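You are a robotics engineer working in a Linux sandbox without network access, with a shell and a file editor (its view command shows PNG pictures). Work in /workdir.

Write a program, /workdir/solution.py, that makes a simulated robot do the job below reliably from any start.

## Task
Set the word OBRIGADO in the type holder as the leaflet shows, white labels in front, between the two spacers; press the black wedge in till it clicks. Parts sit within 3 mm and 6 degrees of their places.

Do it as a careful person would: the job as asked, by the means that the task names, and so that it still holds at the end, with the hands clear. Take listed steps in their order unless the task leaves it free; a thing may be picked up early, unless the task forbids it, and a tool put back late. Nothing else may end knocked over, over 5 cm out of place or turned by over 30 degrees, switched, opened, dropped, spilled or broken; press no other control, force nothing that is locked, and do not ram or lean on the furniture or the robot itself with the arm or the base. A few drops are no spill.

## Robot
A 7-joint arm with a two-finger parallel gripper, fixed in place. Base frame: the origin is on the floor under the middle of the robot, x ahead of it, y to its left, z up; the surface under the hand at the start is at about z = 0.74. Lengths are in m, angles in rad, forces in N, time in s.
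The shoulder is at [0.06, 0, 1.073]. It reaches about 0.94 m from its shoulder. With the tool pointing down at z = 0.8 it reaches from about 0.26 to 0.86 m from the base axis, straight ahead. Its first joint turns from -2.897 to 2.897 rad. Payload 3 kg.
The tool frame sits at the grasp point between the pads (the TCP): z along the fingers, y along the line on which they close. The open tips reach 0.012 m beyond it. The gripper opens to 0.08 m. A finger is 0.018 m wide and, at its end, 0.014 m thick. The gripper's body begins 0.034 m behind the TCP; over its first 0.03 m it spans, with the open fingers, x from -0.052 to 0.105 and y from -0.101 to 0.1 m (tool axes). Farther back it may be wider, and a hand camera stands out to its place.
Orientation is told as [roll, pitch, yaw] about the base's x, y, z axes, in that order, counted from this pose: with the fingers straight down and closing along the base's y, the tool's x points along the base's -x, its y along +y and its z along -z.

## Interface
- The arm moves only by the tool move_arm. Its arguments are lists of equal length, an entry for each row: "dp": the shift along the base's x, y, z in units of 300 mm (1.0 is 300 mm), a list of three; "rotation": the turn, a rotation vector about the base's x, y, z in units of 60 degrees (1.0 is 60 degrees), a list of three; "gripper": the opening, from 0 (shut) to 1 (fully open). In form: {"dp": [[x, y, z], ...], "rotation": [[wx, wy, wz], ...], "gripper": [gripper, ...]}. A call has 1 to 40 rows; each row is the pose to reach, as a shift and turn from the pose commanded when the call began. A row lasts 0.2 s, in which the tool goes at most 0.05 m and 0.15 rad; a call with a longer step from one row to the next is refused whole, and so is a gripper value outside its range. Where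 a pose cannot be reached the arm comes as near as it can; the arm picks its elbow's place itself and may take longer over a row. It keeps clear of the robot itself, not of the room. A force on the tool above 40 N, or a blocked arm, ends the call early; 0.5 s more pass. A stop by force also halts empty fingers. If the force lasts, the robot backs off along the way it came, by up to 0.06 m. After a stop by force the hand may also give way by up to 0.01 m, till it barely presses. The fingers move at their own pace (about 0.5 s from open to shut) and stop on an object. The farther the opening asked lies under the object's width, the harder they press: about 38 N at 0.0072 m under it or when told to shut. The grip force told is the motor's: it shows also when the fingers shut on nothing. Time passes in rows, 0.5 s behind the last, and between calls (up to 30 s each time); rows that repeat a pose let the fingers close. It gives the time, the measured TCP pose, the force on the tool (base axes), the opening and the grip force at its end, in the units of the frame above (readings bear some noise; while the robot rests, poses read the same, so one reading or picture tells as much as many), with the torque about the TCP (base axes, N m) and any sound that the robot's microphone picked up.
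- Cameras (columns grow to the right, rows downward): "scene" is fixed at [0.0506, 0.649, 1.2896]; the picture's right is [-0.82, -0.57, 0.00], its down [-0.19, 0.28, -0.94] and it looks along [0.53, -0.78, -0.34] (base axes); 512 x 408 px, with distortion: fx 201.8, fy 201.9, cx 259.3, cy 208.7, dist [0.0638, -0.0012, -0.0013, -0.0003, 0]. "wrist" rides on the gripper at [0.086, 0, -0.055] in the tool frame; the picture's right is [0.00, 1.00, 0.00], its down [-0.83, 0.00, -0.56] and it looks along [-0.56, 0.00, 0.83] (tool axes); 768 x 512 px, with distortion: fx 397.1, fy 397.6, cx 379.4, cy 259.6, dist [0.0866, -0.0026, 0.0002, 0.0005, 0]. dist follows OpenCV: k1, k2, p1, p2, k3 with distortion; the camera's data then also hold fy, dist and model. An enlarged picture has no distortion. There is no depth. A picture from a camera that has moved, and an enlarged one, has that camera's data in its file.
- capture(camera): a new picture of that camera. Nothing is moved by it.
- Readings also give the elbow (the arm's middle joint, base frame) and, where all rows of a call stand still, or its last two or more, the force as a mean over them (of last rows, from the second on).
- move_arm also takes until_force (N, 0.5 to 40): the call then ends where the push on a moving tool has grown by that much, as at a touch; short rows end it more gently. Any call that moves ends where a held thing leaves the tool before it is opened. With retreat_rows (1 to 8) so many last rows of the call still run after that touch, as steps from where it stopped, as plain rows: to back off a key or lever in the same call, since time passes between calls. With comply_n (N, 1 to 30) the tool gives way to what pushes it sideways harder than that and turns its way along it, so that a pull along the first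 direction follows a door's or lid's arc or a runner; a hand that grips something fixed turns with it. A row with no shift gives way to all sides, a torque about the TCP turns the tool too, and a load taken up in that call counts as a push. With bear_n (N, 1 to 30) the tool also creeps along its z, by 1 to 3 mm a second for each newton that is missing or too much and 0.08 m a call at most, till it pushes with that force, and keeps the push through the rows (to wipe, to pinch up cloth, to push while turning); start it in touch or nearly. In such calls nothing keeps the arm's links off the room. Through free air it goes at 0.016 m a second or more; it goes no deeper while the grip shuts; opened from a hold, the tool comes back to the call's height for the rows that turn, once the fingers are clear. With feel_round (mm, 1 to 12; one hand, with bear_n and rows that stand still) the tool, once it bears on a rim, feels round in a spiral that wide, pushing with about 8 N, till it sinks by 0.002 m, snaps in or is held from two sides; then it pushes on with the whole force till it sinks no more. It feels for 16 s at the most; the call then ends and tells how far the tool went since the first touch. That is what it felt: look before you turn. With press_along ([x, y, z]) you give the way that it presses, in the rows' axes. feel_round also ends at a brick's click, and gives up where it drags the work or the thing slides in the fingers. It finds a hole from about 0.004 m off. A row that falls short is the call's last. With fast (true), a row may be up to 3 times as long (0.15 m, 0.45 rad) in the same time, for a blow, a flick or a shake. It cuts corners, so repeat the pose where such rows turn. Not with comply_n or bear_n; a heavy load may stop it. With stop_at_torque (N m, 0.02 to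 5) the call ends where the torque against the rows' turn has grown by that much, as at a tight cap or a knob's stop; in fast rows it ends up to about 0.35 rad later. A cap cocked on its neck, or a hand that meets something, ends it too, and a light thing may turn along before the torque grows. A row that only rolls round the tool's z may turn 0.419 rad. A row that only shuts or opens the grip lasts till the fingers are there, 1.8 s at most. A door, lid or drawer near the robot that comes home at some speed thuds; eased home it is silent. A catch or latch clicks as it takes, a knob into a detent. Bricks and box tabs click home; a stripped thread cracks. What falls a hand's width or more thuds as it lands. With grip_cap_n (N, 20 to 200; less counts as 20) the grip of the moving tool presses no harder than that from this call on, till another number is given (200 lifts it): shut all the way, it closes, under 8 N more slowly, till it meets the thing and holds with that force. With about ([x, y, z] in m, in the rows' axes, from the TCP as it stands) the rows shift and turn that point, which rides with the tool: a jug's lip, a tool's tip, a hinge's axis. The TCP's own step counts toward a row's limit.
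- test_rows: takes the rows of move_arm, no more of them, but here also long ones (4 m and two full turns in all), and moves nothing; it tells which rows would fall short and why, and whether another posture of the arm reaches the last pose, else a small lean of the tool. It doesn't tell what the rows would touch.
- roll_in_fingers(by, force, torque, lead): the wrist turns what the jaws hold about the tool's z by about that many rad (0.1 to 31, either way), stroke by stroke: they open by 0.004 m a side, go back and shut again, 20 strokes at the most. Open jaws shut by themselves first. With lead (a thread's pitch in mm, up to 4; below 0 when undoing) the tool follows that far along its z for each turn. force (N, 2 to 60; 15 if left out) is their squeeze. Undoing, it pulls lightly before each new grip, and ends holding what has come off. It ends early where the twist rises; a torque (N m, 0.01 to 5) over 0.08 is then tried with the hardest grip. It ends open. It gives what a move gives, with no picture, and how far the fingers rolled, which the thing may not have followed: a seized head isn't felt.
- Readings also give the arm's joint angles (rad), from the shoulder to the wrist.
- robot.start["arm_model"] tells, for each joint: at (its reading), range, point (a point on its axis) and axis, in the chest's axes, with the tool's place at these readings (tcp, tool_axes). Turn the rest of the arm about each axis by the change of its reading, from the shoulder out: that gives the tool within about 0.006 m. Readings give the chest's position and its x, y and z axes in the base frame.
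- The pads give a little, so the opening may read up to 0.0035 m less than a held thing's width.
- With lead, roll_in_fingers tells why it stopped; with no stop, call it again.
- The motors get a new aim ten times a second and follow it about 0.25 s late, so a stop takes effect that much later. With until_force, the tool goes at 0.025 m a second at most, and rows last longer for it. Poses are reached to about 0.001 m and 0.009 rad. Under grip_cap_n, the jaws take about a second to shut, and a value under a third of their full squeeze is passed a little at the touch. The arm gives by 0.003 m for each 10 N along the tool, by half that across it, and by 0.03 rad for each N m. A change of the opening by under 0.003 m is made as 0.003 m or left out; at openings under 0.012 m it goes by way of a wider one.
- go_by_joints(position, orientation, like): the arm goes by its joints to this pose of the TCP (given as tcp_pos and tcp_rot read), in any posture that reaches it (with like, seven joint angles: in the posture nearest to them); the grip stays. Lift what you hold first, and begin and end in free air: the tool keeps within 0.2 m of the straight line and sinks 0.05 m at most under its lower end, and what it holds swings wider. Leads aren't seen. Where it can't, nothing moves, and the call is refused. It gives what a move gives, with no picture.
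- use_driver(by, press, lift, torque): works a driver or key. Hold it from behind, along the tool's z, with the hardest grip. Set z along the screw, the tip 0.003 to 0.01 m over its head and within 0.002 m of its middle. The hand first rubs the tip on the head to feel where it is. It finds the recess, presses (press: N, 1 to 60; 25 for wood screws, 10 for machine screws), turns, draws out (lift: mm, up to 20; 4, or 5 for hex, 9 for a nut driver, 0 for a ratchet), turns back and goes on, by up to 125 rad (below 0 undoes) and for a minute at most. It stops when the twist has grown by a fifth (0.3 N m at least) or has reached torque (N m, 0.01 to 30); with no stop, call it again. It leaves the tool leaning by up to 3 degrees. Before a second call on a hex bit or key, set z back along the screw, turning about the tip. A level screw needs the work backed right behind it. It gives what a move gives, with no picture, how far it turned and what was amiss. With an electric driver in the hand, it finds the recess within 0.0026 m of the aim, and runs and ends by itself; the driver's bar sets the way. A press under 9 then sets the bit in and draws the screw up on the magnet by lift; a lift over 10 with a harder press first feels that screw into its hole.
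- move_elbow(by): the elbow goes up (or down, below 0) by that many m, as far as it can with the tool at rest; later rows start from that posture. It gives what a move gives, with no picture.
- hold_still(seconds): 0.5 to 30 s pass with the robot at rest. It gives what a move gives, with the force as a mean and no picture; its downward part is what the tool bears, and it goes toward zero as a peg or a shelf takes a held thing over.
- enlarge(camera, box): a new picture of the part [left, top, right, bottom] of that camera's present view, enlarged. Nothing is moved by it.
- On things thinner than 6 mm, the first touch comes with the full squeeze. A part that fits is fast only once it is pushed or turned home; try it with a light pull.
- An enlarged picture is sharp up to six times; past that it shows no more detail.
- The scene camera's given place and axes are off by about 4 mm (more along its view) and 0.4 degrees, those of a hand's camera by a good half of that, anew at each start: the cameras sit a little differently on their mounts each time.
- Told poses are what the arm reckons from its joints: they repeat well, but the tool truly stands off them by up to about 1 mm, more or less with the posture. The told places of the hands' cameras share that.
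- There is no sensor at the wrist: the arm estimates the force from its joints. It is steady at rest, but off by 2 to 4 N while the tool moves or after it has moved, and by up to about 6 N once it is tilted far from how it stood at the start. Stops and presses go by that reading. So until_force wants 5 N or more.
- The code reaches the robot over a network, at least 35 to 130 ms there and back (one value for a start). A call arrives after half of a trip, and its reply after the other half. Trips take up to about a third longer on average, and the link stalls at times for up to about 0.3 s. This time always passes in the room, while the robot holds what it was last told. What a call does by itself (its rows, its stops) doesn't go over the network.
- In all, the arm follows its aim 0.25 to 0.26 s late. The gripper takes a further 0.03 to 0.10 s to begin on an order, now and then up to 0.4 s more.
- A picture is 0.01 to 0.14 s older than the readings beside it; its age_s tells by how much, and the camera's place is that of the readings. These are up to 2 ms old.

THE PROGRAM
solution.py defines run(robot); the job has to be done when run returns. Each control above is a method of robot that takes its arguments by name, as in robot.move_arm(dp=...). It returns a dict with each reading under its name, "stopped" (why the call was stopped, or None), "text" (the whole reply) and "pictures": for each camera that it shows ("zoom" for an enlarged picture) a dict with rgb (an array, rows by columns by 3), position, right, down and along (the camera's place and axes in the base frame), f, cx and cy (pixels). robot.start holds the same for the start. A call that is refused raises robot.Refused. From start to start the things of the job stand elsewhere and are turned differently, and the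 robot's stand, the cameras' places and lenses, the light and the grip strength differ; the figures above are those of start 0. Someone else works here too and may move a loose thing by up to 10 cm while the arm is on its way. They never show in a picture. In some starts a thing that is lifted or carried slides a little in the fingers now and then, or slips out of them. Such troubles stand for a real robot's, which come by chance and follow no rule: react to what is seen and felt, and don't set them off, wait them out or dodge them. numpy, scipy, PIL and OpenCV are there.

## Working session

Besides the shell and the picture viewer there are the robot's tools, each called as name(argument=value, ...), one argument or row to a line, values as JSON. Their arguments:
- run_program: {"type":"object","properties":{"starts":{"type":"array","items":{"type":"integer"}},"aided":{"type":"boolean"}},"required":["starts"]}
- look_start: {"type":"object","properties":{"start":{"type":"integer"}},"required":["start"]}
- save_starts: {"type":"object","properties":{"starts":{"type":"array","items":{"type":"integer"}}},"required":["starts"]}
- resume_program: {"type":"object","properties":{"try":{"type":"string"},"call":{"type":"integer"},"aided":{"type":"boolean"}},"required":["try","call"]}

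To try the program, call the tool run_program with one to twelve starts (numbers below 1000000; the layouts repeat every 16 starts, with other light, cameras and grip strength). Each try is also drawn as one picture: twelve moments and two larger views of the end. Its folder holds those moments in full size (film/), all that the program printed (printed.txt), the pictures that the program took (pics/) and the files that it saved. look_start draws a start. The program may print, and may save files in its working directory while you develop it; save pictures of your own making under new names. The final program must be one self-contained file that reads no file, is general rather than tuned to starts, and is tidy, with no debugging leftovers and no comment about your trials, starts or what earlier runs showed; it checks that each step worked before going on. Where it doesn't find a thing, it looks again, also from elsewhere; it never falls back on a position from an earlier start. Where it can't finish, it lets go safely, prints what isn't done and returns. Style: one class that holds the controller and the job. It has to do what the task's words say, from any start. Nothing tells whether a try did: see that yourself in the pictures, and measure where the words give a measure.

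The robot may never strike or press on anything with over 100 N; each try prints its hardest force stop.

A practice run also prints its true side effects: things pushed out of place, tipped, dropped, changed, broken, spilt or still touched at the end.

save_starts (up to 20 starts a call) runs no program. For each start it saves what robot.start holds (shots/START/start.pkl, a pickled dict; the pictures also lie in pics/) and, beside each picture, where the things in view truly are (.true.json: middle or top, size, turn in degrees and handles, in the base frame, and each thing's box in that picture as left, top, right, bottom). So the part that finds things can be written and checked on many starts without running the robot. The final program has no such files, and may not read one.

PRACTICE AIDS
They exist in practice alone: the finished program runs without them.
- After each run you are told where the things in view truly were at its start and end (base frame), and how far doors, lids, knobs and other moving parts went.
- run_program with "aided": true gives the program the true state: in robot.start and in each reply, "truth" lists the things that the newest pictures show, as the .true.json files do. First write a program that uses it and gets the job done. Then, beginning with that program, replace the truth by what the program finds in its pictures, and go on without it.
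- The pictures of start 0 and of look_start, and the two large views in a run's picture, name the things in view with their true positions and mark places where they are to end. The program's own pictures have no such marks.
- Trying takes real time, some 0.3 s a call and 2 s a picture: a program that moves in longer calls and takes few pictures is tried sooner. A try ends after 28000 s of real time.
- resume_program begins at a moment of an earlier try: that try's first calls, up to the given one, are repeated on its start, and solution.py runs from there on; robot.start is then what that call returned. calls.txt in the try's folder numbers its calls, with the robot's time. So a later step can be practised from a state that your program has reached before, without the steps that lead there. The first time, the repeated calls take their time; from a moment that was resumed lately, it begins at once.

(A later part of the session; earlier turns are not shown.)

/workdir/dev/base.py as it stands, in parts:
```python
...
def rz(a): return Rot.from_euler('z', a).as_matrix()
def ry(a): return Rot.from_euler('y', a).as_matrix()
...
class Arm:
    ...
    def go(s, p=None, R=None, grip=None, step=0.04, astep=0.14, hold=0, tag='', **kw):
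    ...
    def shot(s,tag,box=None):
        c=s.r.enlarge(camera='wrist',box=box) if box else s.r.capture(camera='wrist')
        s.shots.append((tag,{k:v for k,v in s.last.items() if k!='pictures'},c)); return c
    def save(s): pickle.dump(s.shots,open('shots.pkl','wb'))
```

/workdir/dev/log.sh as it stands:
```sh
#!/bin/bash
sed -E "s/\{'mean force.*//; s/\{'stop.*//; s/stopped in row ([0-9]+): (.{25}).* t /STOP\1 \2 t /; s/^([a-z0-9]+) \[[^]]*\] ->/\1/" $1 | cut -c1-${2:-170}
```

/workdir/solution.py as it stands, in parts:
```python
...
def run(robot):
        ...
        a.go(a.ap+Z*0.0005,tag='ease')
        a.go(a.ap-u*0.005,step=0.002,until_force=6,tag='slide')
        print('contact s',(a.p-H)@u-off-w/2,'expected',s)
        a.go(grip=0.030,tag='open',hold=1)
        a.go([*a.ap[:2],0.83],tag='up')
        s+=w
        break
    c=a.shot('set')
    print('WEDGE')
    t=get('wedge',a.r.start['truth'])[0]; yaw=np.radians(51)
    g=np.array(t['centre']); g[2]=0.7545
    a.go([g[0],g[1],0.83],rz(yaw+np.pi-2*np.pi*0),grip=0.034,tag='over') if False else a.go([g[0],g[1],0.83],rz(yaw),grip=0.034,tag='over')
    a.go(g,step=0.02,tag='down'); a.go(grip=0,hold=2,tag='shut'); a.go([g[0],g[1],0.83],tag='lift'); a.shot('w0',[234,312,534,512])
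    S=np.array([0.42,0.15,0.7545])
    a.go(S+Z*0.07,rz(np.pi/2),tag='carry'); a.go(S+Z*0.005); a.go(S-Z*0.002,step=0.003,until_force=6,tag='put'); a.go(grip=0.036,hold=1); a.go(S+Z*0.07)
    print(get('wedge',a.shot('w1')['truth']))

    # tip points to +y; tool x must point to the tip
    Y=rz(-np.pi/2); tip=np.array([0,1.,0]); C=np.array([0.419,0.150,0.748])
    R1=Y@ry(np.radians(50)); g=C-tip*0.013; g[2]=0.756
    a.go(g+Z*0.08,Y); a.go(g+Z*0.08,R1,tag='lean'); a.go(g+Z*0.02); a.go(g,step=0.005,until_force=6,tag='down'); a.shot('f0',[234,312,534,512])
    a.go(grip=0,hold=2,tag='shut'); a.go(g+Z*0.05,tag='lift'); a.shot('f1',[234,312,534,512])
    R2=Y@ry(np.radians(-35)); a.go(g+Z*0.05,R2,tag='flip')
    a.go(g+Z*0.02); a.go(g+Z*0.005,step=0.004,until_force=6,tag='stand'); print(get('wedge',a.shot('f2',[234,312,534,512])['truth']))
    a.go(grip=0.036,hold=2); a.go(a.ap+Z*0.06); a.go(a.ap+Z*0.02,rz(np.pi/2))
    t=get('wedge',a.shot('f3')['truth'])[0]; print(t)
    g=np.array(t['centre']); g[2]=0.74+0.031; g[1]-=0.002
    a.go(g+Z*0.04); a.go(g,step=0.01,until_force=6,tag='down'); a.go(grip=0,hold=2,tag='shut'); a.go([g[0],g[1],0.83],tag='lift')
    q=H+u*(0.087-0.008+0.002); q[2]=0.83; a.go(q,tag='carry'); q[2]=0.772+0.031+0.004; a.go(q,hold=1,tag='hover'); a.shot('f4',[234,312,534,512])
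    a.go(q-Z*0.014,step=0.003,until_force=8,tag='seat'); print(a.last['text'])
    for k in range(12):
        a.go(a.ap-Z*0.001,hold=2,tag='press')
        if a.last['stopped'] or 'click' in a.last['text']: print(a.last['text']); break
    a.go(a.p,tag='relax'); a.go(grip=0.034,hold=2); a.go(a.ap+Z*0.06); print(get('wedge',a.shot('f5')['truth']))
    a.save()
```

run_program(
  starts=[16],
  aided=true,
)

```text
start 16: the program ran to its end; ended at 209 s after 163 calls; force stops 0; side effects: none; picture: runs/008_start16/film.png
truly, at the start (base frame, m): type spacer middle [0.536, 0.317, 0.749], turned -74.0 degrees; letter o type middle [0.763, -0.021, 0.76], turned -76.0 degrees; letter b type middle [0.745, 0.342, 0.76], turned -92.0 degrees; letter r type middle [0.709, -0.035, 0.76], turned -76.0 degrees; letter i type middle [0.687, 0.296, 0.76], turned -92.0 degrees; letter g type middle [0.689, 0.345, 0.76], turned -92.0 degrees; letter a type middle [0.747, 0.391, 0.76], turned -92.0 degrees; letter d type middle [0.743, 0.293, 0.76], turned -92.0 degrees; letter o type middle [0.774, -0.069, 0.76], turned -76.0 degrees; type spacer middle [0.625, 0.341, 0.749], turned 91.0 degrees; type wedge middle [0.729, 0.15, 0.748], turned 51.0 degrees; letter p type middle [0.697, 0.013, 0.76], turned -76.0 degrees
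truly, at the end (base frame, m): letter a type middle [0.593, 0.138, 0.776], turned -90.0 degrees; letter d type middle [0.593, 0.121, 0.776], turned -90.0 degrees; letter o type middle [0.593, 0.104, 0.776], turned -90.0 degrees; type spacer middle [0.593, 0.087, 0.774], turned 90.0 degrees; type wedge middle [0.419, 0.132, 0.756], turned 90.0 degrees; dark type rack middle [0.736, -0.028, 0.745], turned -76.0 degrees; letter u type middle [0.72, -0.082, 0.76], turned -76.0 degrees; light type rack middle [0.716, 0.343, 0.745], turned -92.0 degrees; type leaflet middle [0.934, 0.106, 0.873], turned -91.0 degrees; letter e type middle [0.69, 0.394, 0.76], turned -92.0 degrees
es: [[1.0, 0.0, 0.0], [0.0, 1.0, 0.0], [0.0, 0.0, 1.0]]
press [0.5929 0.0693 0.792 ] -> [0.593, 0.0654, 0.8189] [0.242, -0.503, -2.489] F [0.1, -1.2, 2.0] w 0.0 30.0 None t 193.3 {'mean force': [-0.02, -1.27, 1.94]}
press [0.5929 0.0693 0.791 ] -> [0.5928, 0.0654, 0.818] [0.242, -0.503, -2.489] F [0.3, -0.3, 1.9] w 0.0 29.8 None t 194.4 {'mean force': [0.21, -0.28, 1.83]}
press [0.5929 0.0693 0.79  ] -> [0.5929, 0.0656, 0.8168] [0.242, -0.503, -2.489] F [0.3, -0.5, 1.6] w 0.0 29.9 None t 195.6 {'mean force': [0.37, -0.19, 1.63]}
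press [0.5929 0.0693 0.789 ] -> [0.5929, 0.0657, 0.8159] [0.242, -0.503, -2.489] F [0.7, 0.4, 1.0] w 0.0 30.4 None t 196.8 {'mean force': [0.61, 0.19, 0.96]}
press [0.5929 0.0693 0.788 ] -> [0.593, 0.0656, 0.8149] [0.242, -0.503, -2.489] F [0.5, 0.3, 0.4] w 0.0 30.1 None t 198.0 {'mean force': [0.62, 0.28, 0.3]}
press [0.5929 0.0693 0.787 ] -> [0.5926, 0.0656, 0.8139] [0.242, -0.503, -2.489] F [1.4, 1.2, 0.4] w 0.0 29.5 None t 199.1 {'mean force': [1.38, 1.39, 0.34]}
press [0.5929 0.0693 0.786 ] -> [0.5931, 0.0655, 0.813] [0.242, -0.503, -2.489] F [1.2, 0.4, 0.1] w 0.0 29.7 None t 200.3 {'mean force': [1.12, 0.32, 0.26]}
press [0.5929 0.0693 0.785 ] -> [0.5929, 0.0654, 0.812] [0.242, -0.503, -2.489] F [0.7, 0.3, 0.3] w 0.0 29.6 None t 201.5 {'mean force': [0.63, 0.25, 0.33]}
press [0.5929 0.0693 0.784 ] -> [0.5926, 0.0655, 0.8107] [0.242, -0.503, -2.489] F [0.2, 0.0, 0.2] w 0.0 29.4 None t 202.7 {'mean force': [0.25, -0.01, -0.04]}
press [0.5929 0.0693 0.783 ] -> [0.5927, 0.0654, 0.81] [0.242, -0.503, -2.489] F [0.6, 0.3, -0.4] w 0.0 29.6 None t 203.8 {'mean force': [0.5, 0.39, -0.62]}
press [0.5929 0.0693 0.782 ] -> [0.5925, 0.0654, 0.809] [0.242, -0.503, -2.489] F [0.3, 0.6, -1.2] w 0.0 29.2 None t 205.0 {'mean force': [0.18, 0.74, -1.18]}
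press [0.5929 0.0693 0.781 ] -> [0.5927, 0.0655, 0.8077] [0.242, -0.503, -2.489] F [0.6, 0.4, -0.9] w 0.0 29.6 None t 206.2 {'mean force': [0.53, 0.38, -0.96]}
relax [0.5927 0.0655 0.8077] -> [0.5927, 0.0621, 0.8355] [0.243, -0.501, -2.487] F [0.7, 0.9, -0.4] w 0.0 29.5 None t 207.0 
 [0.5927 0.0655 0.8077] -> [0.5927, 0.0621, 0.8351] [0.243, -0.501, -2.487] F [1.3, 0.6, -0.3] w 0.034 0.2 None t 208.4 {'mean force': [1.32, 0.6, -0.17]}
 [0.5927 0.0655 0.8677] -> [0.5922, 0.0613, 0.8952] [0.243, -0.499, -2.487] F [-0.3, 0.5, -2.0] w 0.034 0.1 None t 209.3 
[{'name': 'type wedge', 'centre': [0.419, 0.132, 0.756], 'size': [0.016, 0.02, 0.032], 'yaw': 90.0, 'tilt': 0, 'foot_top_z': [0.74, 0.772]}]
```

```bash
cd /workdir; dev/log.sh runs/008_start16/printed.txt 200 | sed -n '/^WEDGE/,/^time/p' | cut -c1-170; dev/log.sh runs/008_start16/printed.txt | grep -E "^(seat|contact|lost)" | cut -c1-60 | head -30
```

```text
WEDGE
over [0.7285, 0.1502, 0.8296] [0.005, 0.005, 0.885] F [-1.1, 1.8, -0.7] w 0.0342 0.0 None t 149.9 
down [0.729, 0.1502, 0.7541] [0.003, 0.004, 0.886] F [-0.7, 0.4, -0.1] w 0.0342 0.1 None t 151.3 
shut [0.7281, 0.1497, 0.7538] [0.005, -0.002, 0.886] F [-0.3, 0.6, -0.1] w 0.0195 43.2 None t 152.7 
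lift [0.7285, 0.1498, 0.8299] [0.005, -0.002, 0.886] F [-1.0, 1.0, -0.4] w 0.0195 42.8 None t 153.8 
carry [0.4193, 0.1504, 0.8245] [0.003, 0.002, 1.567] F [0.1, 1.1, -0.4] w 0.0195 42.7 None t 156.2 
 [0.42   0.15   0.7595] -> [0.4201, 0.1502, 0.7599] [0.002, 0.0, 1.565] F [0.4, 0.4, -0.9] w 0.0195 43.4 None t 157.1 
put [0.4198, 0.1503, 0.7538] [0.003, 0.0, 1.565] F [-0.5, 0.8, 1.6] w 0.0195 42.8 None t 158.3 
 [0.42   0.15   0.7525] -> [0.4198, 0.1499, 0.7524] [0.003, 0.0, 1.565] F [-1.2, 1.1, -0.7] w 0.0364 0.0 None t 159.5 
 [0.42   0.15   0.8245] -> [0.4192, 0.1497, 0.8246] [0.002, 0.0, 1.565] F [-0.1, 1.5, -3.1] w 0.0364 0.1 None t 160.4 
[{'name': 'type wedge', 'centre': [0.42, 0.15, 0.748], 'size': [0.016, 0.02, 0.032], 'yaw': 90.0, 'tilt': 90, 'foot_top_z': [0.74, 0.756]}]
 [0.419 0.137 0.836] -> [0.4192, 0.1373, 0.8361] [0.004, -0.004, -1.576] F [-0.7, 0.5, -0.4] w 0.0364 0.1 None t 165.7 
lean [0.4184, 0.1377, 0.836] [0.005, 0.874, -1.567] F [-0.9, 1.2, -0.4] w 0.0364 0.0 None t 167.7 
 [0.419 0.137 0.776] -> [0.4187, 0.1366, 0.7752] [0.002, 0.874, -1.569] F [0.5, 1.7, 0.4] w 0.0364 0.1 None t 168.7 
down [0.4186, 0.1367, 0.756] [0.002, 0.873, -1.57] F [-1.2, 0.6, 0.7] w 0.0364 0.1 None t 170.2 
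shut [0.4185, 0.1367, 0.7559] [0.002, 0.873, -1.57] F [-1.4, 1.2, 0.7] w 0.0193 42.9 None t 171.7 
lift [0.4186, 0.1366, 0.8059] [0.0, 0.871, -1.571] F [-0.2, 1.1, -0.5] w 0.0193 43.1 None t 172.7 
flip [0.4189, 0.1362, 0.8064] [0.005, -0.609, -1.576] F [-0.3, -0.3, -2.4] w 0.0193 42.9 None t 175.6 
 [0.419 0.137 0.776] -> [0.4189, 0.1374, 0.7753] [0.005, -0.607, -1.576] F [-0.1, -0.2, -1.4] w 0.0193 43.3 None t 176.4 
stand [0.4192, 0.1374, 0.7708] [0.004, -0.607, -1.574] F [-1.8, 1.0, -0.7] w 0.0193 42.7 STOP3 the force on the tool cha t 177.6 
[{'name': 'type wedge', 'centre': [0.419, 0.131, 0.756], 'size': [0.016, 0.02, 0.032], 'yaw': 90.0, 'tilt': 5, 'foot_top_z': [0.74, 0.773]}]
 [0.4192 0.1374 0.7708] -> [0.4189, 0.1366, 0.7707] [0.004, -0.607, -1.574] F [-1.1, 2.0, -2.0] w 0.0364 0.1 None t 179.1 
 [0.4192 0.1374 0.8308] -> [0.4184, 0.1372, 0.8301] [0.005, -0.607, -1.572] F [-1.4, 1.5, -2.7] w 0.0364 0.1 None t 180.1 
 [0.4192 0.1374 0.8508] -> [0.4189, 0.1358, 0.8364] [0.253, -0.498, -2.501] F [1.6, 1.9, -1.5] w 0.0364 0.0 None t 182.0 {'out of reach, approached as far as the arm can'
{'name': 'type wedge', 'centre': [0.419, 0.132, 0.756], 'size': [0.016, 0.02, 0.032], 'yaw': 90.0, 'tilt': 0, 'foot_top_z': [0.74, 0.772]}
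 [0.419 0.13  0.811] -> [0.4194, 0.1263, 0.7973] [0.243, -0.503, -2.489] F [-0.1, 0.7, -2.0] w 0.0364 0.1 None t 183.2 
down [0.4192, 0.1263, 0.7975] [0.243, -0.503, -2.489] F [-0.1, 0.6, -2.0] w 0.0364 0.0 None t 184.0 {'out of reach, approached as far as the arm can': 'row 1 (row 1: join
shut [0.4193, 0.1263, 0.7975] [0.243, -0.503, -2.489] F [0.0, 0.5, -2.1] w 0.0 30.5 None t 185.4 
lift [0.4188, 0.1262, 0.8565] [0.241, -0.501, -2.487] F [1.2, 1.2, -1.8] w 0.0 30.0 None t 186.4 
carry [0.5919, 0.0671, 0.8573] [0.242, -0.503, -2.487] F [0.6, -0.3, -1.4] w 0.0 29.6 None t 188.7 
hover [0.5926, 0.0656, 0.8342] [0.242, -0.503, -2.489] F [0.6, 0.0, -0.4] w 0.0 29.6 None t 190.4 
seat [0.593, 0.0658, 0.8201] [0.242, -0.503, -2.489] F [-0.3, -1.2, 2.4] w 0.0 29.7 None t 192.1 
time: 192.1
seat [0.593, 0.2248, 0.7847] [-0.004, 0.0, 1.574] F [-0.3, 0
contact s -0.08730000000000002 expected -0.087
seat [0.5928, 0.2112, 0.7847] [0.006, -0.004, 1.564] F [-1.1
contact s -0.07360000000000001 expected -0.073
seat [0.5934, 0.1925, 0.7844] [0.0, 0.002, 1.578] F [-0.4, 0
contact s -0.055000000000000014 expected -0.0549999999999999
seat [0.5926, 0.1775, 0.7845] [-0.002, 0.0, 1.569] F [0.1, 0
contact s -0.03990000000000001 expected -0.03999999999999999
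seat [0.5931, 0.1627, 0.7846] [-0.001, 0.002, 1.573] F [-1.8
contact s -0.02570000000000002 expected -0.02499999999999999
seat [0.5929, 0.1519, 0.7845] [0.0, -0.007, 1.569] F [0.4, 1
contact s -0.014500000000000004 expected -0.0139999999999999
seat [0.5928, 0.1349, 0.7845] [-0.002, 0.005, 1.567] F [0.9,
contact s 0.002499999999999983 expected 0.003000000000000006
seat [0.593, 0.1162, 0.7845] [0.002, -0.002, 1.569] F [-0.7,
contact s 0.021499999999999984 expected 0.022000000000000006
seat [0.5929, 0.0998, 0.7845] [0.0, -0.004, 1.576] F [0.9, 1
contact s 0.038999999999999986 expected 0.038000000000000006
seat [0.593, 0.0815, 0.7846] [-0.005, 0.004, 1.569] F [0.1, 
contact s 0.05569999999999999 expected 0.05600000000000001
seat [0.593, 0.0658, 0.8201] [0.242, -0.503, -2.489] F [-0.3
```

```bash
cd /workdir && N=$(grep " 180.1 s" runs/008_start16/calls.txt | cut -d' ' -f1); echo call $N; cat dev/base.py > solution.py; cat >> solution.py <<'EOF'
def run(robot):
    a = Arm(robot)
    def get(n,T): return [t for t in T if n in t['name']]
    H=np.array([0.5929,0.1503,0.772]); u=np.array([0,-1.,0])
    a.go(a.ap+Z*0.02,rz(0)); a.go(None,rz(np.pi/2))
    t=get('wedge',a.shot('f3')['truth'])[0]; print(t)
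    g=np.array(t['centre']); g[2]=0.74+0.031; g[1]-=0.002
    a.go(g+Z*0.04); a.shot('f3b',[234,212,534,412]); a.go(g,step=0.01,until_force=6,tag='down'); a.go(grip=0,hold=2,tag='shut'); a.go([g[0],g[1],0.83],tag='lift')
    q=H+u*(0.087-0.008+0.002); q[2]=0.83; a.go(q,tag='carry'); q[2]=0.772+0.031+0.004; a.go(q,hold=1,tag='hover'); a.shot('f4',[234,262,534,462])
    a.go(q-Z*0.014,step=0.003,until_force=8,tag='seat')
    for k in range(14):
        a.go(a.ap-Z*0.001,hold=2,tag='press')
        if a.last['stopped'] or 'click' in a.last['text']: print(a.last['text']); break
    a.shot('f4b',[234,262,534,462])
    a.go(a.ap+Z*a.last['ft_force'][2]*0.0003,tag='relax'); a.go(grip=0.034,hold=2); a.go(a.ap+Z*0.06); print(get('wedge',a.shot('f5')['truth']))
    a.save()
EOF
```

```text
call 137
```

resume_program(
  try="008_start16",
  call=137,
  aided=true,
)

```text
start 16: the program ran to its end; ended at 217 s after 31 calls; force stops 0; side effects: none; picture: runs/009_start16/film.png
truly, at the start (base frame, m): type spacer middle [0.536, 0.317, 0.749], turned -74.0 degrees; letter o type middle [0.763, -0.021, 0.76], turned -76.0 degrees; letter b type middle [0.745, 0.342, 0.76], turned -92.0 degrees; letter r type middle [0.709, -0.035, 0.76], turned -76.0 degrees; letter i type middle [0.687, 0.296, 0.76], turned -92.0 degrees; letter g type middle [0.689, 0.345, 0.76], turned -92.0 degrees; letter a type middle [0.747, 0.391, 0.76], turned -92.0 degrees; letter d type middle [0.743, 0.293, 0.76], turned -92.0 degrees; letter o type middle [0.774, -0.069, 0.76], turned -76.0 degrees; type spacer middle [0.625, 0.341, 0.749], turned 91.0 degrees; type wedge middle [0.729, 0.15, 0.748], turned 51.0 degrees; letter p type middle [0.697, 0.013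, 0.76], turned -76.0 degrees
truly, at the end (base frame, m): type spacer middle [0.593, 0.23, 0.774], turned -90.0 degrees; letter o type middle [0.593, 0.214, 0.776], turned -90.0 degrees; letter b type middle [0.593, 0.198, 0.776], turned -90.0 degrees; letter r type middle [0.593, 0.183, 0.776], turned -90.0 degrees; letter i type middle [0.593, 0.17, 0.776], turned -90.0 degrees; letter g type middle [0.593, 0.156, 0.776], turned -90.0 degrees; letter a type middle [0.593, 0.138, 0.776], turned -90.0 degrees; letter d type middle [0.593, 0.121, 0.776], turned -90.0 degrees; letter o type middle [0.593, 0.104, 0.776], turned -90.0 degrees; type spacer middle [0.593, 0.087, 0.774], turned 90.0 degrees; type wedge middle [0.534, 0.065, 0.748], turned 3.0 degrees; letter p type middle [0.697, 0.013, 0.76], turned -76.0 degrees; dark type rack middle [0.736, -0.028, 0.745], turned -76.0 degrees; light type rack middle [0.716, 0.343, 0.745], turned -92.0 degrees; type leaflet middle [0.934, 0.106, 0.873], turned -91.0 degrees; letter e type middle [0.69, 0.394, 0.76], turned -92.0 degrees
': [0.69, -0.37, -0.01]}
press [0.5929 0.0693 0.79  ] -> [0.5925, 0.0698, 0.79] [-0.003, -0.003, 1.569] F [0.5, -0.8, -0.7] w 0.0 30.0 None t 199.9 {'mean force': [0.64, -0.78, -0.63]}
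press [0.5929 0.0693 0.789 ] -> [0.5927, 0.0699, 0.7891] [-0.003, -0.003, 1.569] F [1.0, -0.5, -0.3] w 0.0 29.9 None t 201.0 {'mean force': [0.86, -0.73, -0.34]}
press [0.5929 0.0693 0.788 ] -> [0.5926, 0.0699, 0.7882] [-0.003, -0.003, 1.569] F [-0.3, -0.5, -0.3] w 0.0 29.4 None t 202.2 {'mean force': [-0.16, -0.42, -0.47]}
press [0.5929 0.0693 0.787 ] -> [0.5925, 0.0697, 0.7873] [-0.003, -0.003, 1.569] F [-0.9, -0.5, 0.1] w 0.0 30.1 None t 203.4 {'mean force': [-0.98, -0.6, 0.1]}
press [0.5929 0.0693 0.786 ] -> [0.5924, 0.0699, 0.7864] [-0.003, -0.003, 1.569] F [-1.3, -0.4, 0.3] w 0.0 30.0 None t 204.6 {'mean force': [-1.18, -0.4, 0.37]}
press [0.5929 0.0693 0.785 ] -> [0.5926, 0.0699, 0.7851] [-0.003, -0.003, 1.569] F [-1.2, 0.1, 0.9] w 0.0 29.8 None t 205.7 {'mean force': [-1.25, 0.16, 0.98]}
press [0.5929 0.0693 0.784 ] -> [0.5925, 0.0699, 0.7843] [-0.003, -0.003, 1.569] F [-1.0, 0.2, 1.3] w 0.0 29.3 None t 206.9 {'mean force': [-0.95, 0.09, 1.31]}
press [0.5929 0.0693 0.783 ] -> [0.5925, 0.0699, 0.7843] [-0.002, -0.003, 1.569] F [-1.2, 0.1, 3.1] w 0.0 29.9 None t 208.1 {'mean force': [-1.13, -0.01, 2.86]}
press [0.5929 0.0693 0.782 ] -> [0.5926, 0.0699, 0.7843] [-0.002, -0.003, 1.569] F [-1.9, 0.1, 5.6] w 0.0 29.7 None t 209.3 {'mean force': [-1.92, 0.0, 5.43]}
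press [0.5929 0.0693 0.781 ] -> [0.5926, 0.0699, 0.7843] [-0.002, -0.002, 1.569] F [-2.7, 0.0, 8.2] w 0.0 29.7 None t 210.4 {'mean force': [-2.77, 0.04, 8.01]}
press [0.5929 0.0693 0.78  ] -> [0.5926, 0.0699, 0.7843] [-0.002, -0.002, 1.569] F [-3.6, 0.0, 10.6] w 0.0 30.2 None t 211.6 {'mean force': [-3.6, 0.01, 10.52]}
press [0.5929 0.0693 0.779 ] -> [0.5926, 0.0699, 0.7843] [-0.002, -0.002, 1.569] F [-4.4, -0.1, 13.2] w 0.0 29.8 None t 212.8 {'mean force': [-4.45, 0.02, 13.09]}
relax [0.5929 0.0693 0.783 ] -> [0.5926, 0.0699, 0.7843] [-0.002, -0.002, 1.569] F [-1.9, 0.2, 5.6] w 0.0 30.2 None t 213.6 
 [0.5929 0.0693 0.783 ] -> [0.5925, 0.0698, 0.7843] [-0.003, -0.003, 1.569] F [-0.4, 0.0, 0.1] w 0.034 0.1 None t 215.8 {'mean force': [-0.49, -0.02, 0.17]}
 [0.5929 0.0693 0.843 ] -> [0.5928, 0.0696, 0.8428] [-0.003, -0.003, 1.571] F [0.2, 0.9, -0.4] w 0.034 0.0 None t 216.8 
[{'name': 'type wedge', 'centre': [0.534, 0.065, 0.748], 'size': [0.016, 0.02, 0.032], 'yaw': 3.0, 'tilt': 90, 'foot_top_z': [0.74, 0.756]}]
```

```bash
cd /workdir; dev/log.sh runs/009_start16/printed.txt 170 | head -12; cat runs/009_start16/calls.txt | sed -n '1,3p;136,150p'
```

```text
 [0.4184 0.1371 0.8503] -> [0.4188, 0.1364, 0.8504] [-0.004, -0.005, 0.0] F [-0.1, 1.2, -3.5] w 0.0364 0.1 None t 183.1 
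 [0.4184 0.1371 0.8503] -> [0.4186, 0.137, 0.8511] [-0.003, -0.005, 1.572] F [0.5, 1.8, 0.9] w 0.0364 0.1 None t 186.1 
{'name': 'type wedge', 'centre': [0.419, 0.132, 0.756], 'size': [0.016, 0.02, 0.032], 'yaw': 90.0, 'tilt': 0, 'foot_top_z': [0.74, 0.772]}
 [0.419 0.13  0.811] -> [0.4184, 0.1302, 0.8112] [-0.003, -0.003, 1.57] F [-1.0, 1.2, 0.2] w 0.0364 0.1 None t 187.3 
down [0.4191, 0.1301, 0.7718] [-0.003, -0.003, 1.569] F [0.8, -0.1, 0.1] w 0.0364 0.1 None t 189.6 
shut [0.419, 0.1301, 0.7717] [-0.003, -0.003, 1.569] F [0.8, -0.2, -0.2] w 0.0193 43.0 None t 190.9 
lift [0.4193, 0.1299, 0.8303] [-0.002, -0.003, 1.569] F [-0.6, -0.3, -0.3] w 0.0193 42.8 None t 192.0 
carry [0.5934, 0.0683, 0.83] [-0.002, -0.003, 1.569] F [1.0, 2.8, -0.8] w 0.0 30.0 STOP5 the held thing left the t t 193.7 
hover [0.5926, 0.0691, 0.8063] [-0.003, -0.003, 1.569] F [-0.5, 1.8, 1.8] w 0.0 29.6 None t 194.7 
seat [0.5925, 0.0698, 0.793] [-0.003, -0.003, 1.569] F [0.8, 0.9, 0.4] w 0.0 30.0 None t 196.3 
press [0.5926, 0.0697, 0.792] [-0.003, -0.003, 1.569] F [0.4, 0.0, 0.4] w 0.0 30.2 None t 197.5 
press [0.5927, 0.0698, 0.7909] [-0.003, -0.003, 1.569] F [0.8, -0.4, 0.1] w 0.0 30.1 None t 198.7 
1 3.0 s move_arm
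2 4.3 s move_arm
3 5.5 s move_arm
136 179.1 s move_arm
137 180.1 s move_arm
138 183.1 s move_arm
139 186.1 s move_arm
140 186.2 s capture
141 187.3 s move_arm
142 187.4 s enlarge
143 189.6 s move_arm
144 190.9 s move_arm
145 192.0 s move_arm
146 193.7 s move_arm
147 194.7 s move_arm
148 194.8 s enlarge
149 196.3 s move_arm
150 197.5 s move_arm
```

```bash
cd /workdir
cat dev/base.py > solution.py; cat >> solution.py <<'EOF'
def run(robot):
    a = Arm(robot); a.grip=0
    def get(n,T): return [t for t in T if n in t['name']]
    H=np.array([0.5929,0.1503,0.772]); u=np.array([0,-1.,0])
    q=H+u*(0.087-0.008+0.002); q[2]=0.83; a.go(q,rz(np.pi/2),tag='carry',step=0.015); q[2]=0.772+0.0317+0.004; a.go(q,hold=1,step=0.01,tag='hover'); a.shot('f4',[234,262,534,462])
    if a.last['grip_width']<0.01: print(get('wedge',a.shot('f5')['truth'])); return
    a.go(q-Z*0.014,step=0.003,until_force=8,tag='seat')
    for k in range(16):
        a.go(a.ap-Z*0.001,hold=2,tag='press')
        if a.last['stopped'] or 'click' in a.last['text']: print(a.last['text']); break
    a.shot('f4b',[234,262,534,462])
    a.go(a.ap+Z*a.last['ft_force'][2]*0.0003,tag='relax'); a.go(grip=0.034,hold=2); a.go(a.ap+Z*0.06); print(get('wedge',a.shot('f5')['truth']))
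    a.save()
EOF
```

```text
(no output)
```

resume_program(
  try="009_start16",
  call=145,
  aided=true,
)

```text
start 16: the program ran to its end; ended at 197 s after 4 calls; force stops 0; side effects: none; picture: runs/010_start16/film.png
truly, at the start (base frame, m): type spacer middle [0.536, 0.317, 0.749], turned -74.0 degrees; letter o type middle [0.763, -0.021, 0.76], turned -76.0 degrees; letter b type middle [0.745, 0.342, 0.76], turned -92.0 degrees; letter r type middle [0.709, -0.035, 0.76], turned -76.0 degrees; letter i type middle [0.687, 0.296, 0.76], turned -92.0 degrees; letter g type middle [0.689, 0.345, 0.76], turned -92.0 degrees; letter a type middle [0.747, 0.391, 0.76], turned -92.0 degrees; letter d type middle [0.743, 0.293, 0.76], turned -92.0 degrees; letter o type middle [0.774, -0.069, 0.76], turned -76.0 degrees; type spacer middle [0.625, 0.341, 0.749], turned 91.0 degrees; type wedge middle [0.729, 0.15, 0.748], turned 51.0 degrees; letter p type middle [0.697, 0.013, 0.76], turned -76.0 degrees
truly, at the end (base frame, m): type spacer middle [0.593, 0.23, 0.774], turned -90.0 degrees; letter o type middle [0.593, 0.214, 0.776], turned -90.0 degrees; letter b type middle [0.593, 0.198, 0.776], turned -90.0 degrees; letter r type middle [0.593, 0.183, 0.776], turned -90.0 degrees; letter i type middle [0.593, 0.17, 0.776], turned -90.0 degrees; letter g type middle [0.593, 0.156, 0.776], turned -90.0 degrees; letter a type middle [0.593, 0.138, 0.776], turned -90.0 degrees; letter d type middle [0.593, 0.121, 0.776], turned -90.0 degrees; letter o type middle [0.593, 0.104, 0.776], turned -90.0 degrees; type spacer middle [0.593, 0.087, 0.774], turned 90.0 degrees; type wedge middle [0.544, 0.08, 0.75], turned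 90.0 degrees; letter p type middle [0.697, 0.013, 0.76], turned -76.0 degrees; dark type rack middle [0.736, -0.028, 0.745], turned -76.0 degrees; light type rack middle [0.716, 0.343, 0.745], turned -92.0 degrees; type leaflet middle [0.934, 0.106, 0.873], turned -91.0 degrees; letter e type middle [0.69, 0.394, 0.76], turned -92.0 degrees
carry [0.5929 0.0693 0.83  ] -> [0.593, 0.0685, 0.8296] [0.002, -0.002, 1.569] F [0.0, 1.1, -0.1] w 0.0 29.5 stopped in row 13: the held thing left the tool; the commanded pose is now the measured one t 195.2 {'stopped in row 13': 'the held thing left the tool; the commanded pose is now the measured one'}
hover [0.5929 0.0693 0.8077] -> [0.5924, 0.069, 0.8076] [0.0, -0.002, 1.569] F [0.2, 0.7, 0.1] w 0.0 29.6 None t 196.6 
[{'name': 'type wedge', 'centre': [0.544, 0.08, 0.75], 'size': [0.016, 0.02, 0.032], 'yaw': 90.0, 'tilt': 90, 'foot_top_z': [0.74, 0.76]}]
```

```bash
cd /workdir && python3 - <<'EOF'
s=open('runs/008_start16/solution.py').read()
s=s.replace("a.go(a.ap+Z*0.02,rz(np.pi/2))","a.go(a.ap+Z*0.02,rz(0)); a.go(None,rz(np.pi/2))").replace("range(12)","range(18)").replace("a.go(a.p,tag='relax')","a.shot('f4b',[234,262,534,462]); a.go(a.ap+Z*a.last['ft_force'][2]*0.0003,tag='relax')")
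s=s.replace("    print('WEDGE')","    print('WEDGE')").replace("q[2]=0.772+0.031+0.004; a.go(q,hold=1,tag='hover')","q[2]=0.772+0.031+0.004; a.go(q,hold=1,step=0.01,tag='hover')")
open('solution.py','w').write(s)
EOF
```

```text
(no output)
```

run_program(
  starts=[32],
  aided=true,
)

```text
start 32: the program ran to its end; ended at 235 s after 187 calls; force stops 3, the hardest at 54 N; side effects: none; picture: runs/011_start32/film.png
truly, at the start (base frame, m): type spacer middle [0.536, 0.316, 0.749], turned -74.0 degrees; letter o type middle [0.763, -0.022, 0.76], turned -76.0 degrees; letter b type middle [0.745, 0.342, 0.76], turned -92.0 degrees; letter r type middle [0.708, -0.035, 0.76], turned -76.0 degrees; letter i type middle [0.687, 0.295, 0.76], turned -92.0 degrees; letter g type middle [0.689, 0.344, 0.76], turned -92.0 degrees; letter a type middle [0.747, 0.391, 0.76], turned -92.0 degrees; letter d type middle [0.743, 0.293, 0.76], turned -92.0 degrees; letter o type middle [0.774, -0.069, 0.76], turned -76.0 degrees; type spacer middle [0.625, 0.341, 0.749], turned 91.0 degrees; type wedge middle [0.73, 0.15, 0.748], turned 51.0 degrees; letter e type middle [0.691, 0.393, 0.76], turned -92.0 degrees; clear lock plate middle [0.593, 0.565, 0.748], turned -90.0 degrees; light type rack middle [0.717, 0.343, 0.745], turned -92.0 degrees; spacer sleeve middle [0.709, 0.525, 0.76], turned -90.0 degrees
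truly, at the end (base frame, m): letter o type middle [0.593, 0.214, 0.776], turned -90.0 degrees; letter b type middle [0.593, 0.198, 0.776], turned -90.0 degrees; letter r type middle [0.593, 0.183, 0.776], turned -90.0 degrees; letter g type middle [0.593, 0.156, 0.776], turned -90.0 degrees; letter a type middle [0.593, 0.138, 0.776], turned -90.0 degrees; letter d type middle [0.593, 0.121, 0.776], turned -90.0 degrees; letter o type middle [0.593, 0.104, 0.776], turned -90.0 degrees; type spacer middle [0.593, 0.088, 0.774], turned 90.0 degrees; type wedge middle [0.404, 0.153, 0.748], turned 106.0 degrees; letter p type middle [0.697, 0.013, 0.76], turned -76.0 degrees; letter l type middle [0.751, 0.026, 0.76], turned -76.0 degrees; dark type rack middle [0.736, -0.028, 0.745], turned -76.0 degrees; light type rack middle [0.717, 0.343, 0.745], turned -92.0 degrees; letter u type middle [0.72, -0.083, 0.76], turned -76.0 degrees
so far': '3, the hardest at 54 N'}
press [0.5929 0.0693 0.783 ] -> [0.4427, 0.14, 0.7836] [-0.234, -0.715, -0.937] F [0.6, 1.3, 0.9] w 0.0 23.8 None t 222.6 {'mean force': [0.65, 1.3, 0.85], 'stops so far': '3, the hardest at 54 N'}
press [0.5929 0.0693 0.782 ] -> [0.4426, 0.1401, 0.7828] [-0.234, -0.715, -0.937] F [0.4, 1.4, 1.0] w 0.0 23.4 None t 223.8 {'mean force': [0.5, 1.44, 1.01], 'stops so far': '3, the hardest at 54 N'}
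press [0.5929 0.0693 0.781 ] -> [0.4427, 0.14, 0.7818] [-0.234, -0.715, -0.937] F [0.4, 1.7, 1.3] w 0.0 23.3 None t 225.0 {'mean force': [0.38, 1.6, 1.23], 'stops so far': '3, the hardest at 54 N'}
press [0.5929 0.0693 0.78  ] -> [0.4427, 0.1399, 0.7806] [-0.234, -0.715, -0.937] F [0.5, 1.8, 1.1] w 0.0 23.7 None t 226.1 {'mean force': [0.46, 1.89, 1.1], 'stops so far': '3, the hardest at 54 N'}
press [0.5929 0.0693 0.779 ] -> [0.4427, 0.1399, 0.7795] [-0.234, -0.715, -0.937] F [0.2, 1.8, 1.0] w 0.0 23.6 None t 227.3 {'mean force': [0.3, 1.75, 1.0], 'stops so far': '3, the hardest at 54 N'}
press [0.5929 0.0693 0.778 ] -> [0.4425, 0.1399, 0.7788] [-0.234, -0.715, -0.937] F [0.6, 1.7, 1.2] w 0.0 24.0 None t 228.4 {'mean force': [0.57, 1.59, 1.11], 'stops so far': '3, the hardest at 54 N'}
press [0.5929 0.0693 0.777 ] -> [0.4426, 0.1399, 0.7778] [-0.234, -0.715, -0.937] F [0.8, 1.5, 0.9] w 0.0 23.7 None t 229.6 {'mean force': [0.8, 1.55, 0.94], 'stops so far': '3, the hardest at 54 N'}
press [0.5929 0.0693 0.776 ] -> [0.4426, 0.1399, 0.7766] [-0.234, -0.715, -0.937] F [0.6, 1.6, 1.0] w 0.0 23.4 None t 230.8 {'mean force': [0.63, 1.61, 0.91], 'stops so far': '3, the hardest at 54 N'}
press [0.5929 0.0693 0.775 ] -> [0.4426, 0.14, 0.7757] [-0.234, -0.715, -0.937] F [0.6, 1.9, 0.7] w 0.0 24.2 None t 231.9 {'mean force': [0.62, 1.92, 0.66], 'stops so far': '3, the hardest at 54 N'}
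relax [0.5929 0.0693 0.7752] -> [0.4426, 0.14, 0.7757] [-0.234, -0.715, -0.937] F [0.6, 1.9, 0.7] w 0.0 24.0 None t 232.8 {'stops so far': '3, the hardest at 54 N'}
 [0.5929 0.0693 0.7752] -> [0.4425, 0.14, 0.7757] [-0.227, -0.723, -0.943] F [0.7, 1.6, 0.9] w 0.0339 0.0 None t 234.1 {'mean force': [0.69, 1.66, 0.8], 'stops so far': '3, the hardest at 54 N'}
 [0.5929 0.0693 0.8352] -> [0.4435, 0.1395, 0.8372] [-0.223, -0.722, -0.951] F [-1.2, 2.0, -0.5] w 0.0339 0.0 None t 235.2 {'stops so far': '3, the hardest at 54 N'}
[{'name': 'type wedge', 'centre': [0.404, 0.153, 0.748], 'size': [0.016, 0.02, 0.032], 'yaw': 106.0, 'tilt': 90, 'foot_top_z': [0.74, 0.756]}]
```

```bash
cd /workdir && dev/log.sh runs/011_start32/printed.txt 170 | sed -n '/^WEDGE/,/^hover/p' | sed -n '10,26p' | cut -c1-150;  dev/log.sh runs/011_start32/printed.txt | grep -E "^(lost)|held thing|pas t" | cut -c1-150; grep -E " 1(7[0-9]|8[0-9]|9[0-9])\.. s" runs/011_start32/calls.txt | tr '\n' ';'
```

```text
 [0.42   0.15   0.8245] -> [0.4201, 0.1499, 0.825] [0.002, 0.001, 1.571] F [-1.6, 0.1, 0.9] w 0.0355 0.1 None t 180.1 
[{'name': 'type wedge', 'centre': [0.42, 0.15, 0.748], 'size': [0.016, 0.02, 0.032], 'yaw': 90.0, 'tilt': 90, 'foot_top_z': [0.74, 0.756]}]
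 [0.419 0.137 0.836] -> [0.4193, 0.1366, 0.8365] [-0.003, -0.007, -1.568] F [-1.2, 0.5, 1.6] w 0.0355 0.3 None t 185.6 
lean [0.4195, 0.1367, 0.8364] [0.001, 0.379, -1.571] F [-2.2, 0.1, 0.8] w 0.0355 0.0 None t 187.2 {'out of reach, approached as far as the arm can': '
 [0.419 0.137 0.776] -> [0.4194, 0.1375, 0.7759] [0.0, 0.379, -1.571] F [-0.9, 0.3, -0.8] w 0.0355 0.1 None t 188.1 
down [0.4193, 0.1378, 0.7563] [0.0, 0.379, -1.571] F [-1.0, -0.8, 0.0] w 0.0355 0.0 None t 189.7 
shut [0.4193, 0.1377, 0.7563] [0.0, 0.379, -1.571] F [-1.3, -0.7, -0.1] w 0.0195 35.1 None t 191.1 
lift [0.4195, 0.1371, 0.8063] [-0.002, 0.377, -1.571] F [-0.7, -1.0, -2.1] w 0.0195 35.0 None t 192.1 
flip [0.4201, 0.1381, 0.8073] [0.005, -1.103, -1.571] F [-1.1, 1.3, -0.9] w 0.0195 35.0 None t 194.9 
 [0.419 0.137 0.776] -> [0.4208, 0.1354, 0.7979] [-0.004, -1.026, -1.555] F [-0.2, 3.1, 1.0] w 0.0195 34.9 STOP1 the force on the tool pas t 195.8 
stand [0.4206, 0.1345, 0.7982] [-0.006, -1.033, -1.553] F [-1.5, 1.7, 1.4] w 0.0195 35.4 STOP1 the force on the tool cha t 196.6 
[{'name': 'type wedge', 'centre': [0.421, 0.128, 0.785], 'size': [0.016, 0.02, 0.032], 'yaw': 91.0, 'tilt': 9, 'foot_top_z': [0.768, 0.802]}]
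 [0.4206 0.1345 0.7982] -> [0.4206, 0.1346, 0.7982] [-0.006, -1.033, -1.553] F [-1.4, 1.7, 1.0] w 0.0367 0.0 None t 198.1 
 [0.4206 0.1345 0.8582] -> [0.4204, 0.1342, 0.8582] [-0.005, -1.031, -1.552] F [-1.1, -0.3, 1.3] w 0.0367 0.2 None t 199.0 
 [0.4206 0.1345 0.8782] -> [0.4211, 0.1344, 0.8655] [-0.236, -0.717, -0.941] F [-1.2, 0.9, 0.6] w 0.0367 0.0 None t 200.7 {'out of reach, approached a
 [0.4206 0.1345 0.8782] -> [0.4211, 0.1345, 0.8653] [-0.237, -0.721, -0.941] F [-1.0, 0.8, 0.7] w 0.0367 0.2 None t 201.5 {'out of reach, approached a
{'name': 'type wedge', 'centre': [0.417, 0.154, 0.748], 'size': [0.016, 0.02, 0.032], 'yaw': 100.0, 'tilt': 90, 'foot_top_z': [0.74, 0.756]}
down [0.7745, -0.07, 0.7765] [-0.002, -0.005, 1.815] F [-2.0, 0.5, -0.4] w 0.0343 0.1 STOP3 the force on the tool pas t 132.8 
hover [0.593, 0.1001, 0.8007] [-0.003, 0.004, 1.572] F [-0.4, 0.7, -0.7] w 0.0191 35.2 STOP3 the force on the tool pas t 138.2 
 [0.419 0.137 0.776] -> [0.4208, 0.1354, 0.7979] [-0.004, -1.026, -1.555] F [-0.2, 3.1, 1.0] w 0.0195 34.9 STOP1 the force on the tool pas t 195.8 
130 170.9 s move_arm;131 172.3 s move_arm;132 173.3 s move_arm;133 173.3 s enlarge;134 175.7 s move_arm;135 176.6 s move_arm;136 178.0 s move_arm;137 179.2 s move_arm;138 180.1 s move_arm;139 180.2 s capture;140 185.6 s move_arm;141 187.2 s move_arm;142 188.1 s move_arm;143 189.7 s move_arm;144 189.7 s enlarge;145 191.1 s move_arm;146 192.1 s move_arm;147 192.1 s enlarge;148 194.9 s move_arm;149 195.8 s move_arm;150 196.6 s move_arm;151 196.7 s enlarge;152 198.1 s move_arm;153 199.0 s move_arm;
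```

```bash
cd /workdir
cat dev/base.py > solution.py; cat >> solution.py <<'EOF'
def run(robot):
    a = Arm(robot)
    def get(n,T): return [t for t in T if n in t['name']]
    H=np.array([0.5929,0.1503,0.772]); u=np.array([0,-1.,0])
    S=np.array([0.42,0.15,0.7545])
    a.go(S+Z*.07,rz(0)); a.go(None,rz(-np.pi/2)); a.go(S,step=0.02); a.go(grip=0,hold=2); a.go(S+Z*.01); a.go(None,rz(0)); a.go(S,step=.005,until_force=6); a.go(grip=0.036,hold=1); a.go(S+Z*.07)
    t=get('wedge',a.shot('w')['truth'])[0]; print(t)
    Y=rz(0); tip=np.array([-1.,0,0]); C=np.array(t['centre'])
    R1=Y@ry(np.radians(50)); g=C-tip*0.013; g[2]=0.756
    w=Rot.from_matrix(R1@a.aR.T).as_rotvec()/(np.pi/3)
    print(robot.test_rows(dp=[[0,0,0]],rotation=[w.tolist()],gripper=[0.4]))
    print(robot.test_rows(dp=[[0,0,0],[0,0,0]],rotation=[[0,0,-1.5],[0,0,-2.5]],gripper=[0.4,0.4]))
    a.go(g+Z*0.08,R1,tag='lean'); a.go(g+Z*0.02); a.go(g,step=0.005,until_force=6,tag='down'); print(a.last['joint angles'])
    a.go(grip=0,hold=2,tag='shut'); a.go(g+Z*0.04,tag='lift'); a.shot('f1',[234,312,534,512])
    R2=Y@ry(np.radians(-35)); a.go(g+Z*0.04,R2,tag='flip')
    a.go(g+Z*0.005,step=0.004,until_force=6,tag='stand'); print(a.last['joint angles'])
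    a.go(grip=0.036,hold=2); a.go(a.ap+Z*0.06); a.go(a.ap+Z*0.02,rz(0))
    t=get('wedge',a.shot('f3')['truth'])[0]; print(t)
    g=np.array(t['centre']); g[2]=0.74+0.031; g[0]-=0.002
    a.go(g+Z*0.04); a.shot('f3b',[234,212,534,412]); a.go(g,step=0.01,until_force=6,tag='down'); a.go(grip=0,hold=2,tag='shut'); a.go([g[0],g[1],0.815],tag='lift')
    q=H+u*(0.087-0.008+0.002); q[2]=0.815; a.go(q,rz(np.pi/2),tag='carry',step=0.02); q[2]=0.772+0.031+0.004; a.go(q,hold=1,step=0.01,tag='hover'); a.shot('f4',[234,262,534,462])
    if a.last['grip_width']<0.01: print(get('wedge',a.shot('f5')['truth'])); return
    a.go(q-Z*0.014,step=0.003,until_force=8,tag='seat')
    for k in range(18):
        a.go(a.ap-Z*0.001,hold=2,tag='press')
        if a.last['stopped'] or 'click' in a.last['text']: print(a.last['text']); break
    a.shot('f4b',[234,262,534,462])
    a.go(a.ap+Z*a.last['ft_force'][2]*0.0003,tag='relax'); a.go(grip=0.034,hold=2); a.go(a.ap+Z*0.06); print(get('wedge',a.shot('f5')['truth']))
    a.save()
EOF
```

```text
(no output)
```

resume_program(
  try="011_start32",
  call=138,
  aided=true,
)

```text
start 32: the program ran to its end; ended at 250 s after 56 calls; force stops 2, the hardest at 40 N; side effects: none; picture: runs/012_start32/film.png
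truly, at the start (base frame, m): type spacer middle [0.536, 0.316, 0.749], turned -74.0 degrees; letter o type middle [0.763, -0.022, 0.76], turned -76.0 degrees; letter b type middle [0.745, 0.342, 0.76], turned -92.0 degrees; letter r type middle [0.708, -0.035, 0.76], turned -76.0 degrees; letter i type middle [0.687, 0.295, 0.76], turned -92.0 degrees; letter g type middle [0.689, 0.344, 0.76], turned -92.0 degrees; letter a type middle [0.747, 0.391, 0.76], turned -92.0 degrees; letter d type middle [0.743, 0.293, 0.76], turned -92.0 degrees; letter o type middle [0.774, -0.069, 0.76], turned -76.0 degrees; type spacer middle [0.625, 0.341, 0.749], turned 91.0 degrees; type wedge middle [0.73, 0.15, 0.748], turned 51.0 degrees; letter e type middle [0.691, 0.393, 0.76], turned -92.0 degrees; clear lock plate middle [0.593, 0.565, 0.748], turned -90.0 degrees; light type rack middle [0.717, 0.343, 0.745], turned -92.0 degrees; spacer sleeve middle [0.709, 0.525, 0.76], turned -90.0 degrees
truly, at the end (base frame, m): type spacer middle [0.593, 0.23, 0.774], turned -90.0 degrees; letter o type middle [0.593, 0.214, 0.776], turned -90.0 degrees; letter b type middle [0.593, 0.198, 0.776], turned -90.0 degrees; letter r type middle [0.593, 0.183, 0.776], turned -90.0 degrees; letter i type middle [0.593, 0.17, 0.776], turned -90.0 degrees; letter g type middle [0.593, 0.156, 0.776], turned -90.0 degrees; letter a type middle [0.593, 0.138, 0.776], turned -90.0 degrees; letter d type middle [0.593, 0.121, 0.776], turned -90.0 degrees; letter o type middle [0.593, 0.104, 0.776], turned -90.0 degrees; type spacer middle [0.593, 0.088, 0.774], turned 90.0 degrees; type wedge middle [0.593, 0.071, 0.78], turned -90.0 degrees; letter p type middle [0.697, 0.013, 0.76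], turned -76.0 degrees; letter l type middle [0.751, 0.026, 0.76], turned -76.0 degrees; dark type rack middle [0.736, -0.028, 0.745], turned -76.0 degrees; letter u type middle [0.72, -0.083, 0.76], turned -76.0 degrees; light type rack middle [0.717, 0.343, 0.745], turned -92.0 degrees
8 0.793 ] -> [0.5935, 0.0698, 0.8022] [0.005, -0.004, 1.566] F [-4.8, 2.3, 23.3] w 0.0195 35.0 None t 236.9 {'mean force': [-4.92, 2.26, 23.14], 'stops so far': '2, the hardest at 40 N'}
press [0.5922 0.0698 0.792 ] -> [0.5936, 0.0698, 0.8021] [0.007, -0.005, 1.566] F [-5.2, 2.3, 25.4] w 0.0195 35.2 None t 238.1 {'mean force': [-5.23, 2.37, 25.32], 'stops so far': '2, the hardest at 40 N'}
press [0.5922 0.0698 0.791 ] -> [0.5929, 0.0691, 0.7921] [0.004, -0.005, 1.567] F [0.2, 0.6, 4.2] w 0.0195 34.4 None t 239.3 {'mean force': [-0.89, 1.08, 6.86], 'heard': 'snap', 'stops so far': '2, the hardest at 40 N'}
press [0.5922 0.0698 0.79  ] -> [0.5929, 0.0691, 0.7921] [0.004, -0.005, 1.567] F [-2.8, 0.7, 7.6] w 0.0195 35.5 None t 240.4 {'mean force': [-2.85, 0.67, 7.72], 'stops so far': '2, the hardest at 40 N'}
press [0.5922 0.0698 0.789 ] -> [0.5929, 0.0691, 0.7921] [0.004, -0.005, 1.567] F [-3.6, 0.9, 10.3] w 0.0195 35.3 None t 241.6 {'mean force': [-3.63, 0.79, 10.24], 'stops so far': '2, the hardest at 40 N'}
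press [0.5922 0.0698 0.788 ] -> [0.5929, 0.0691, 0.7921] [0.002, -0.005, 1.567] F [-4.4, 0.8, 12.8] w 0.0195 35.1 None t 242.8 {'mean force': [-4.48, 0.85, 12.82], 'stops so far': '2, the hardest at 40 N'}
press [0.5922 0.0698 0.787 ] -> [0.5929, 0.0691, 0.792] [0.002, -0.005, 1.567] F [-5.2, 0.9, 15.3] w 0.0195 35.1 None t 243.9 {'mean force': [-5.28, 0.96, 15.28], 'stops so far': '2, the hardest at 40 N'}
press [0.5922 0.0698 0.786 ] -> [0.593, 0.0691, 0.792] [0.002, -0.005, 1.567] F [-6.0, 1.1, 17.9] w 0.0195 35.4 None t 245.1 {'mean force': [-6.12, 1.07, 17.88], 'stops so far': '2, the hardest at 40 N'}
press [0.5922 0.0698 0.785 ] -> [0.5929, 0.0691, 0.792] [0.0, -0.006, 1.567] F [-3.8, 0.7, 19.5] w 0.0195 35.7 None t 246.2 {'mean force': [-3.89, 0.76, 19.6], 'stops so far': '2, the hardest at 40 N'}
relax [0.5922 0.0698 0.7909] -> [0.5929, 0.0691, 0.792] [0.0, -0.006, 1.567] F [0.7, 0.3, 4.1] w 0.0195 35.0 None t 247.1 {'stops so far': '2, the hardest at 40 N'}
 [0.5922 0.0698 0.7909] -> [0.593, 0.0691, 0.792] [0.0, -0.006, 1.567] F [-0.9, 0.9, 0.7] w 0.0335 0.1 None t 249.3 {'mean force': [-0.88, 0.71, 0.73], 'stops so far': '2, the hardest at 40 N'}
 [0.5922 0.0698 0.8509] -> [0.5926, 0.0698, 0.851] [0.0, -0.006, 1.567] F [0.3, 0.6, 0.6] w 0.0335 0.1 None t 250.4 {'stops so far': '2, the hardest at 40 N'}
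[{'name': 'type wedge', 'centre': [0.593, 0.071, 0.78], 'size': [0.016, 0.02, 0.032], 'yaw': -90.0, 'tilt': 0, 'foot_top_z': [0.764, 0.796]}]
```

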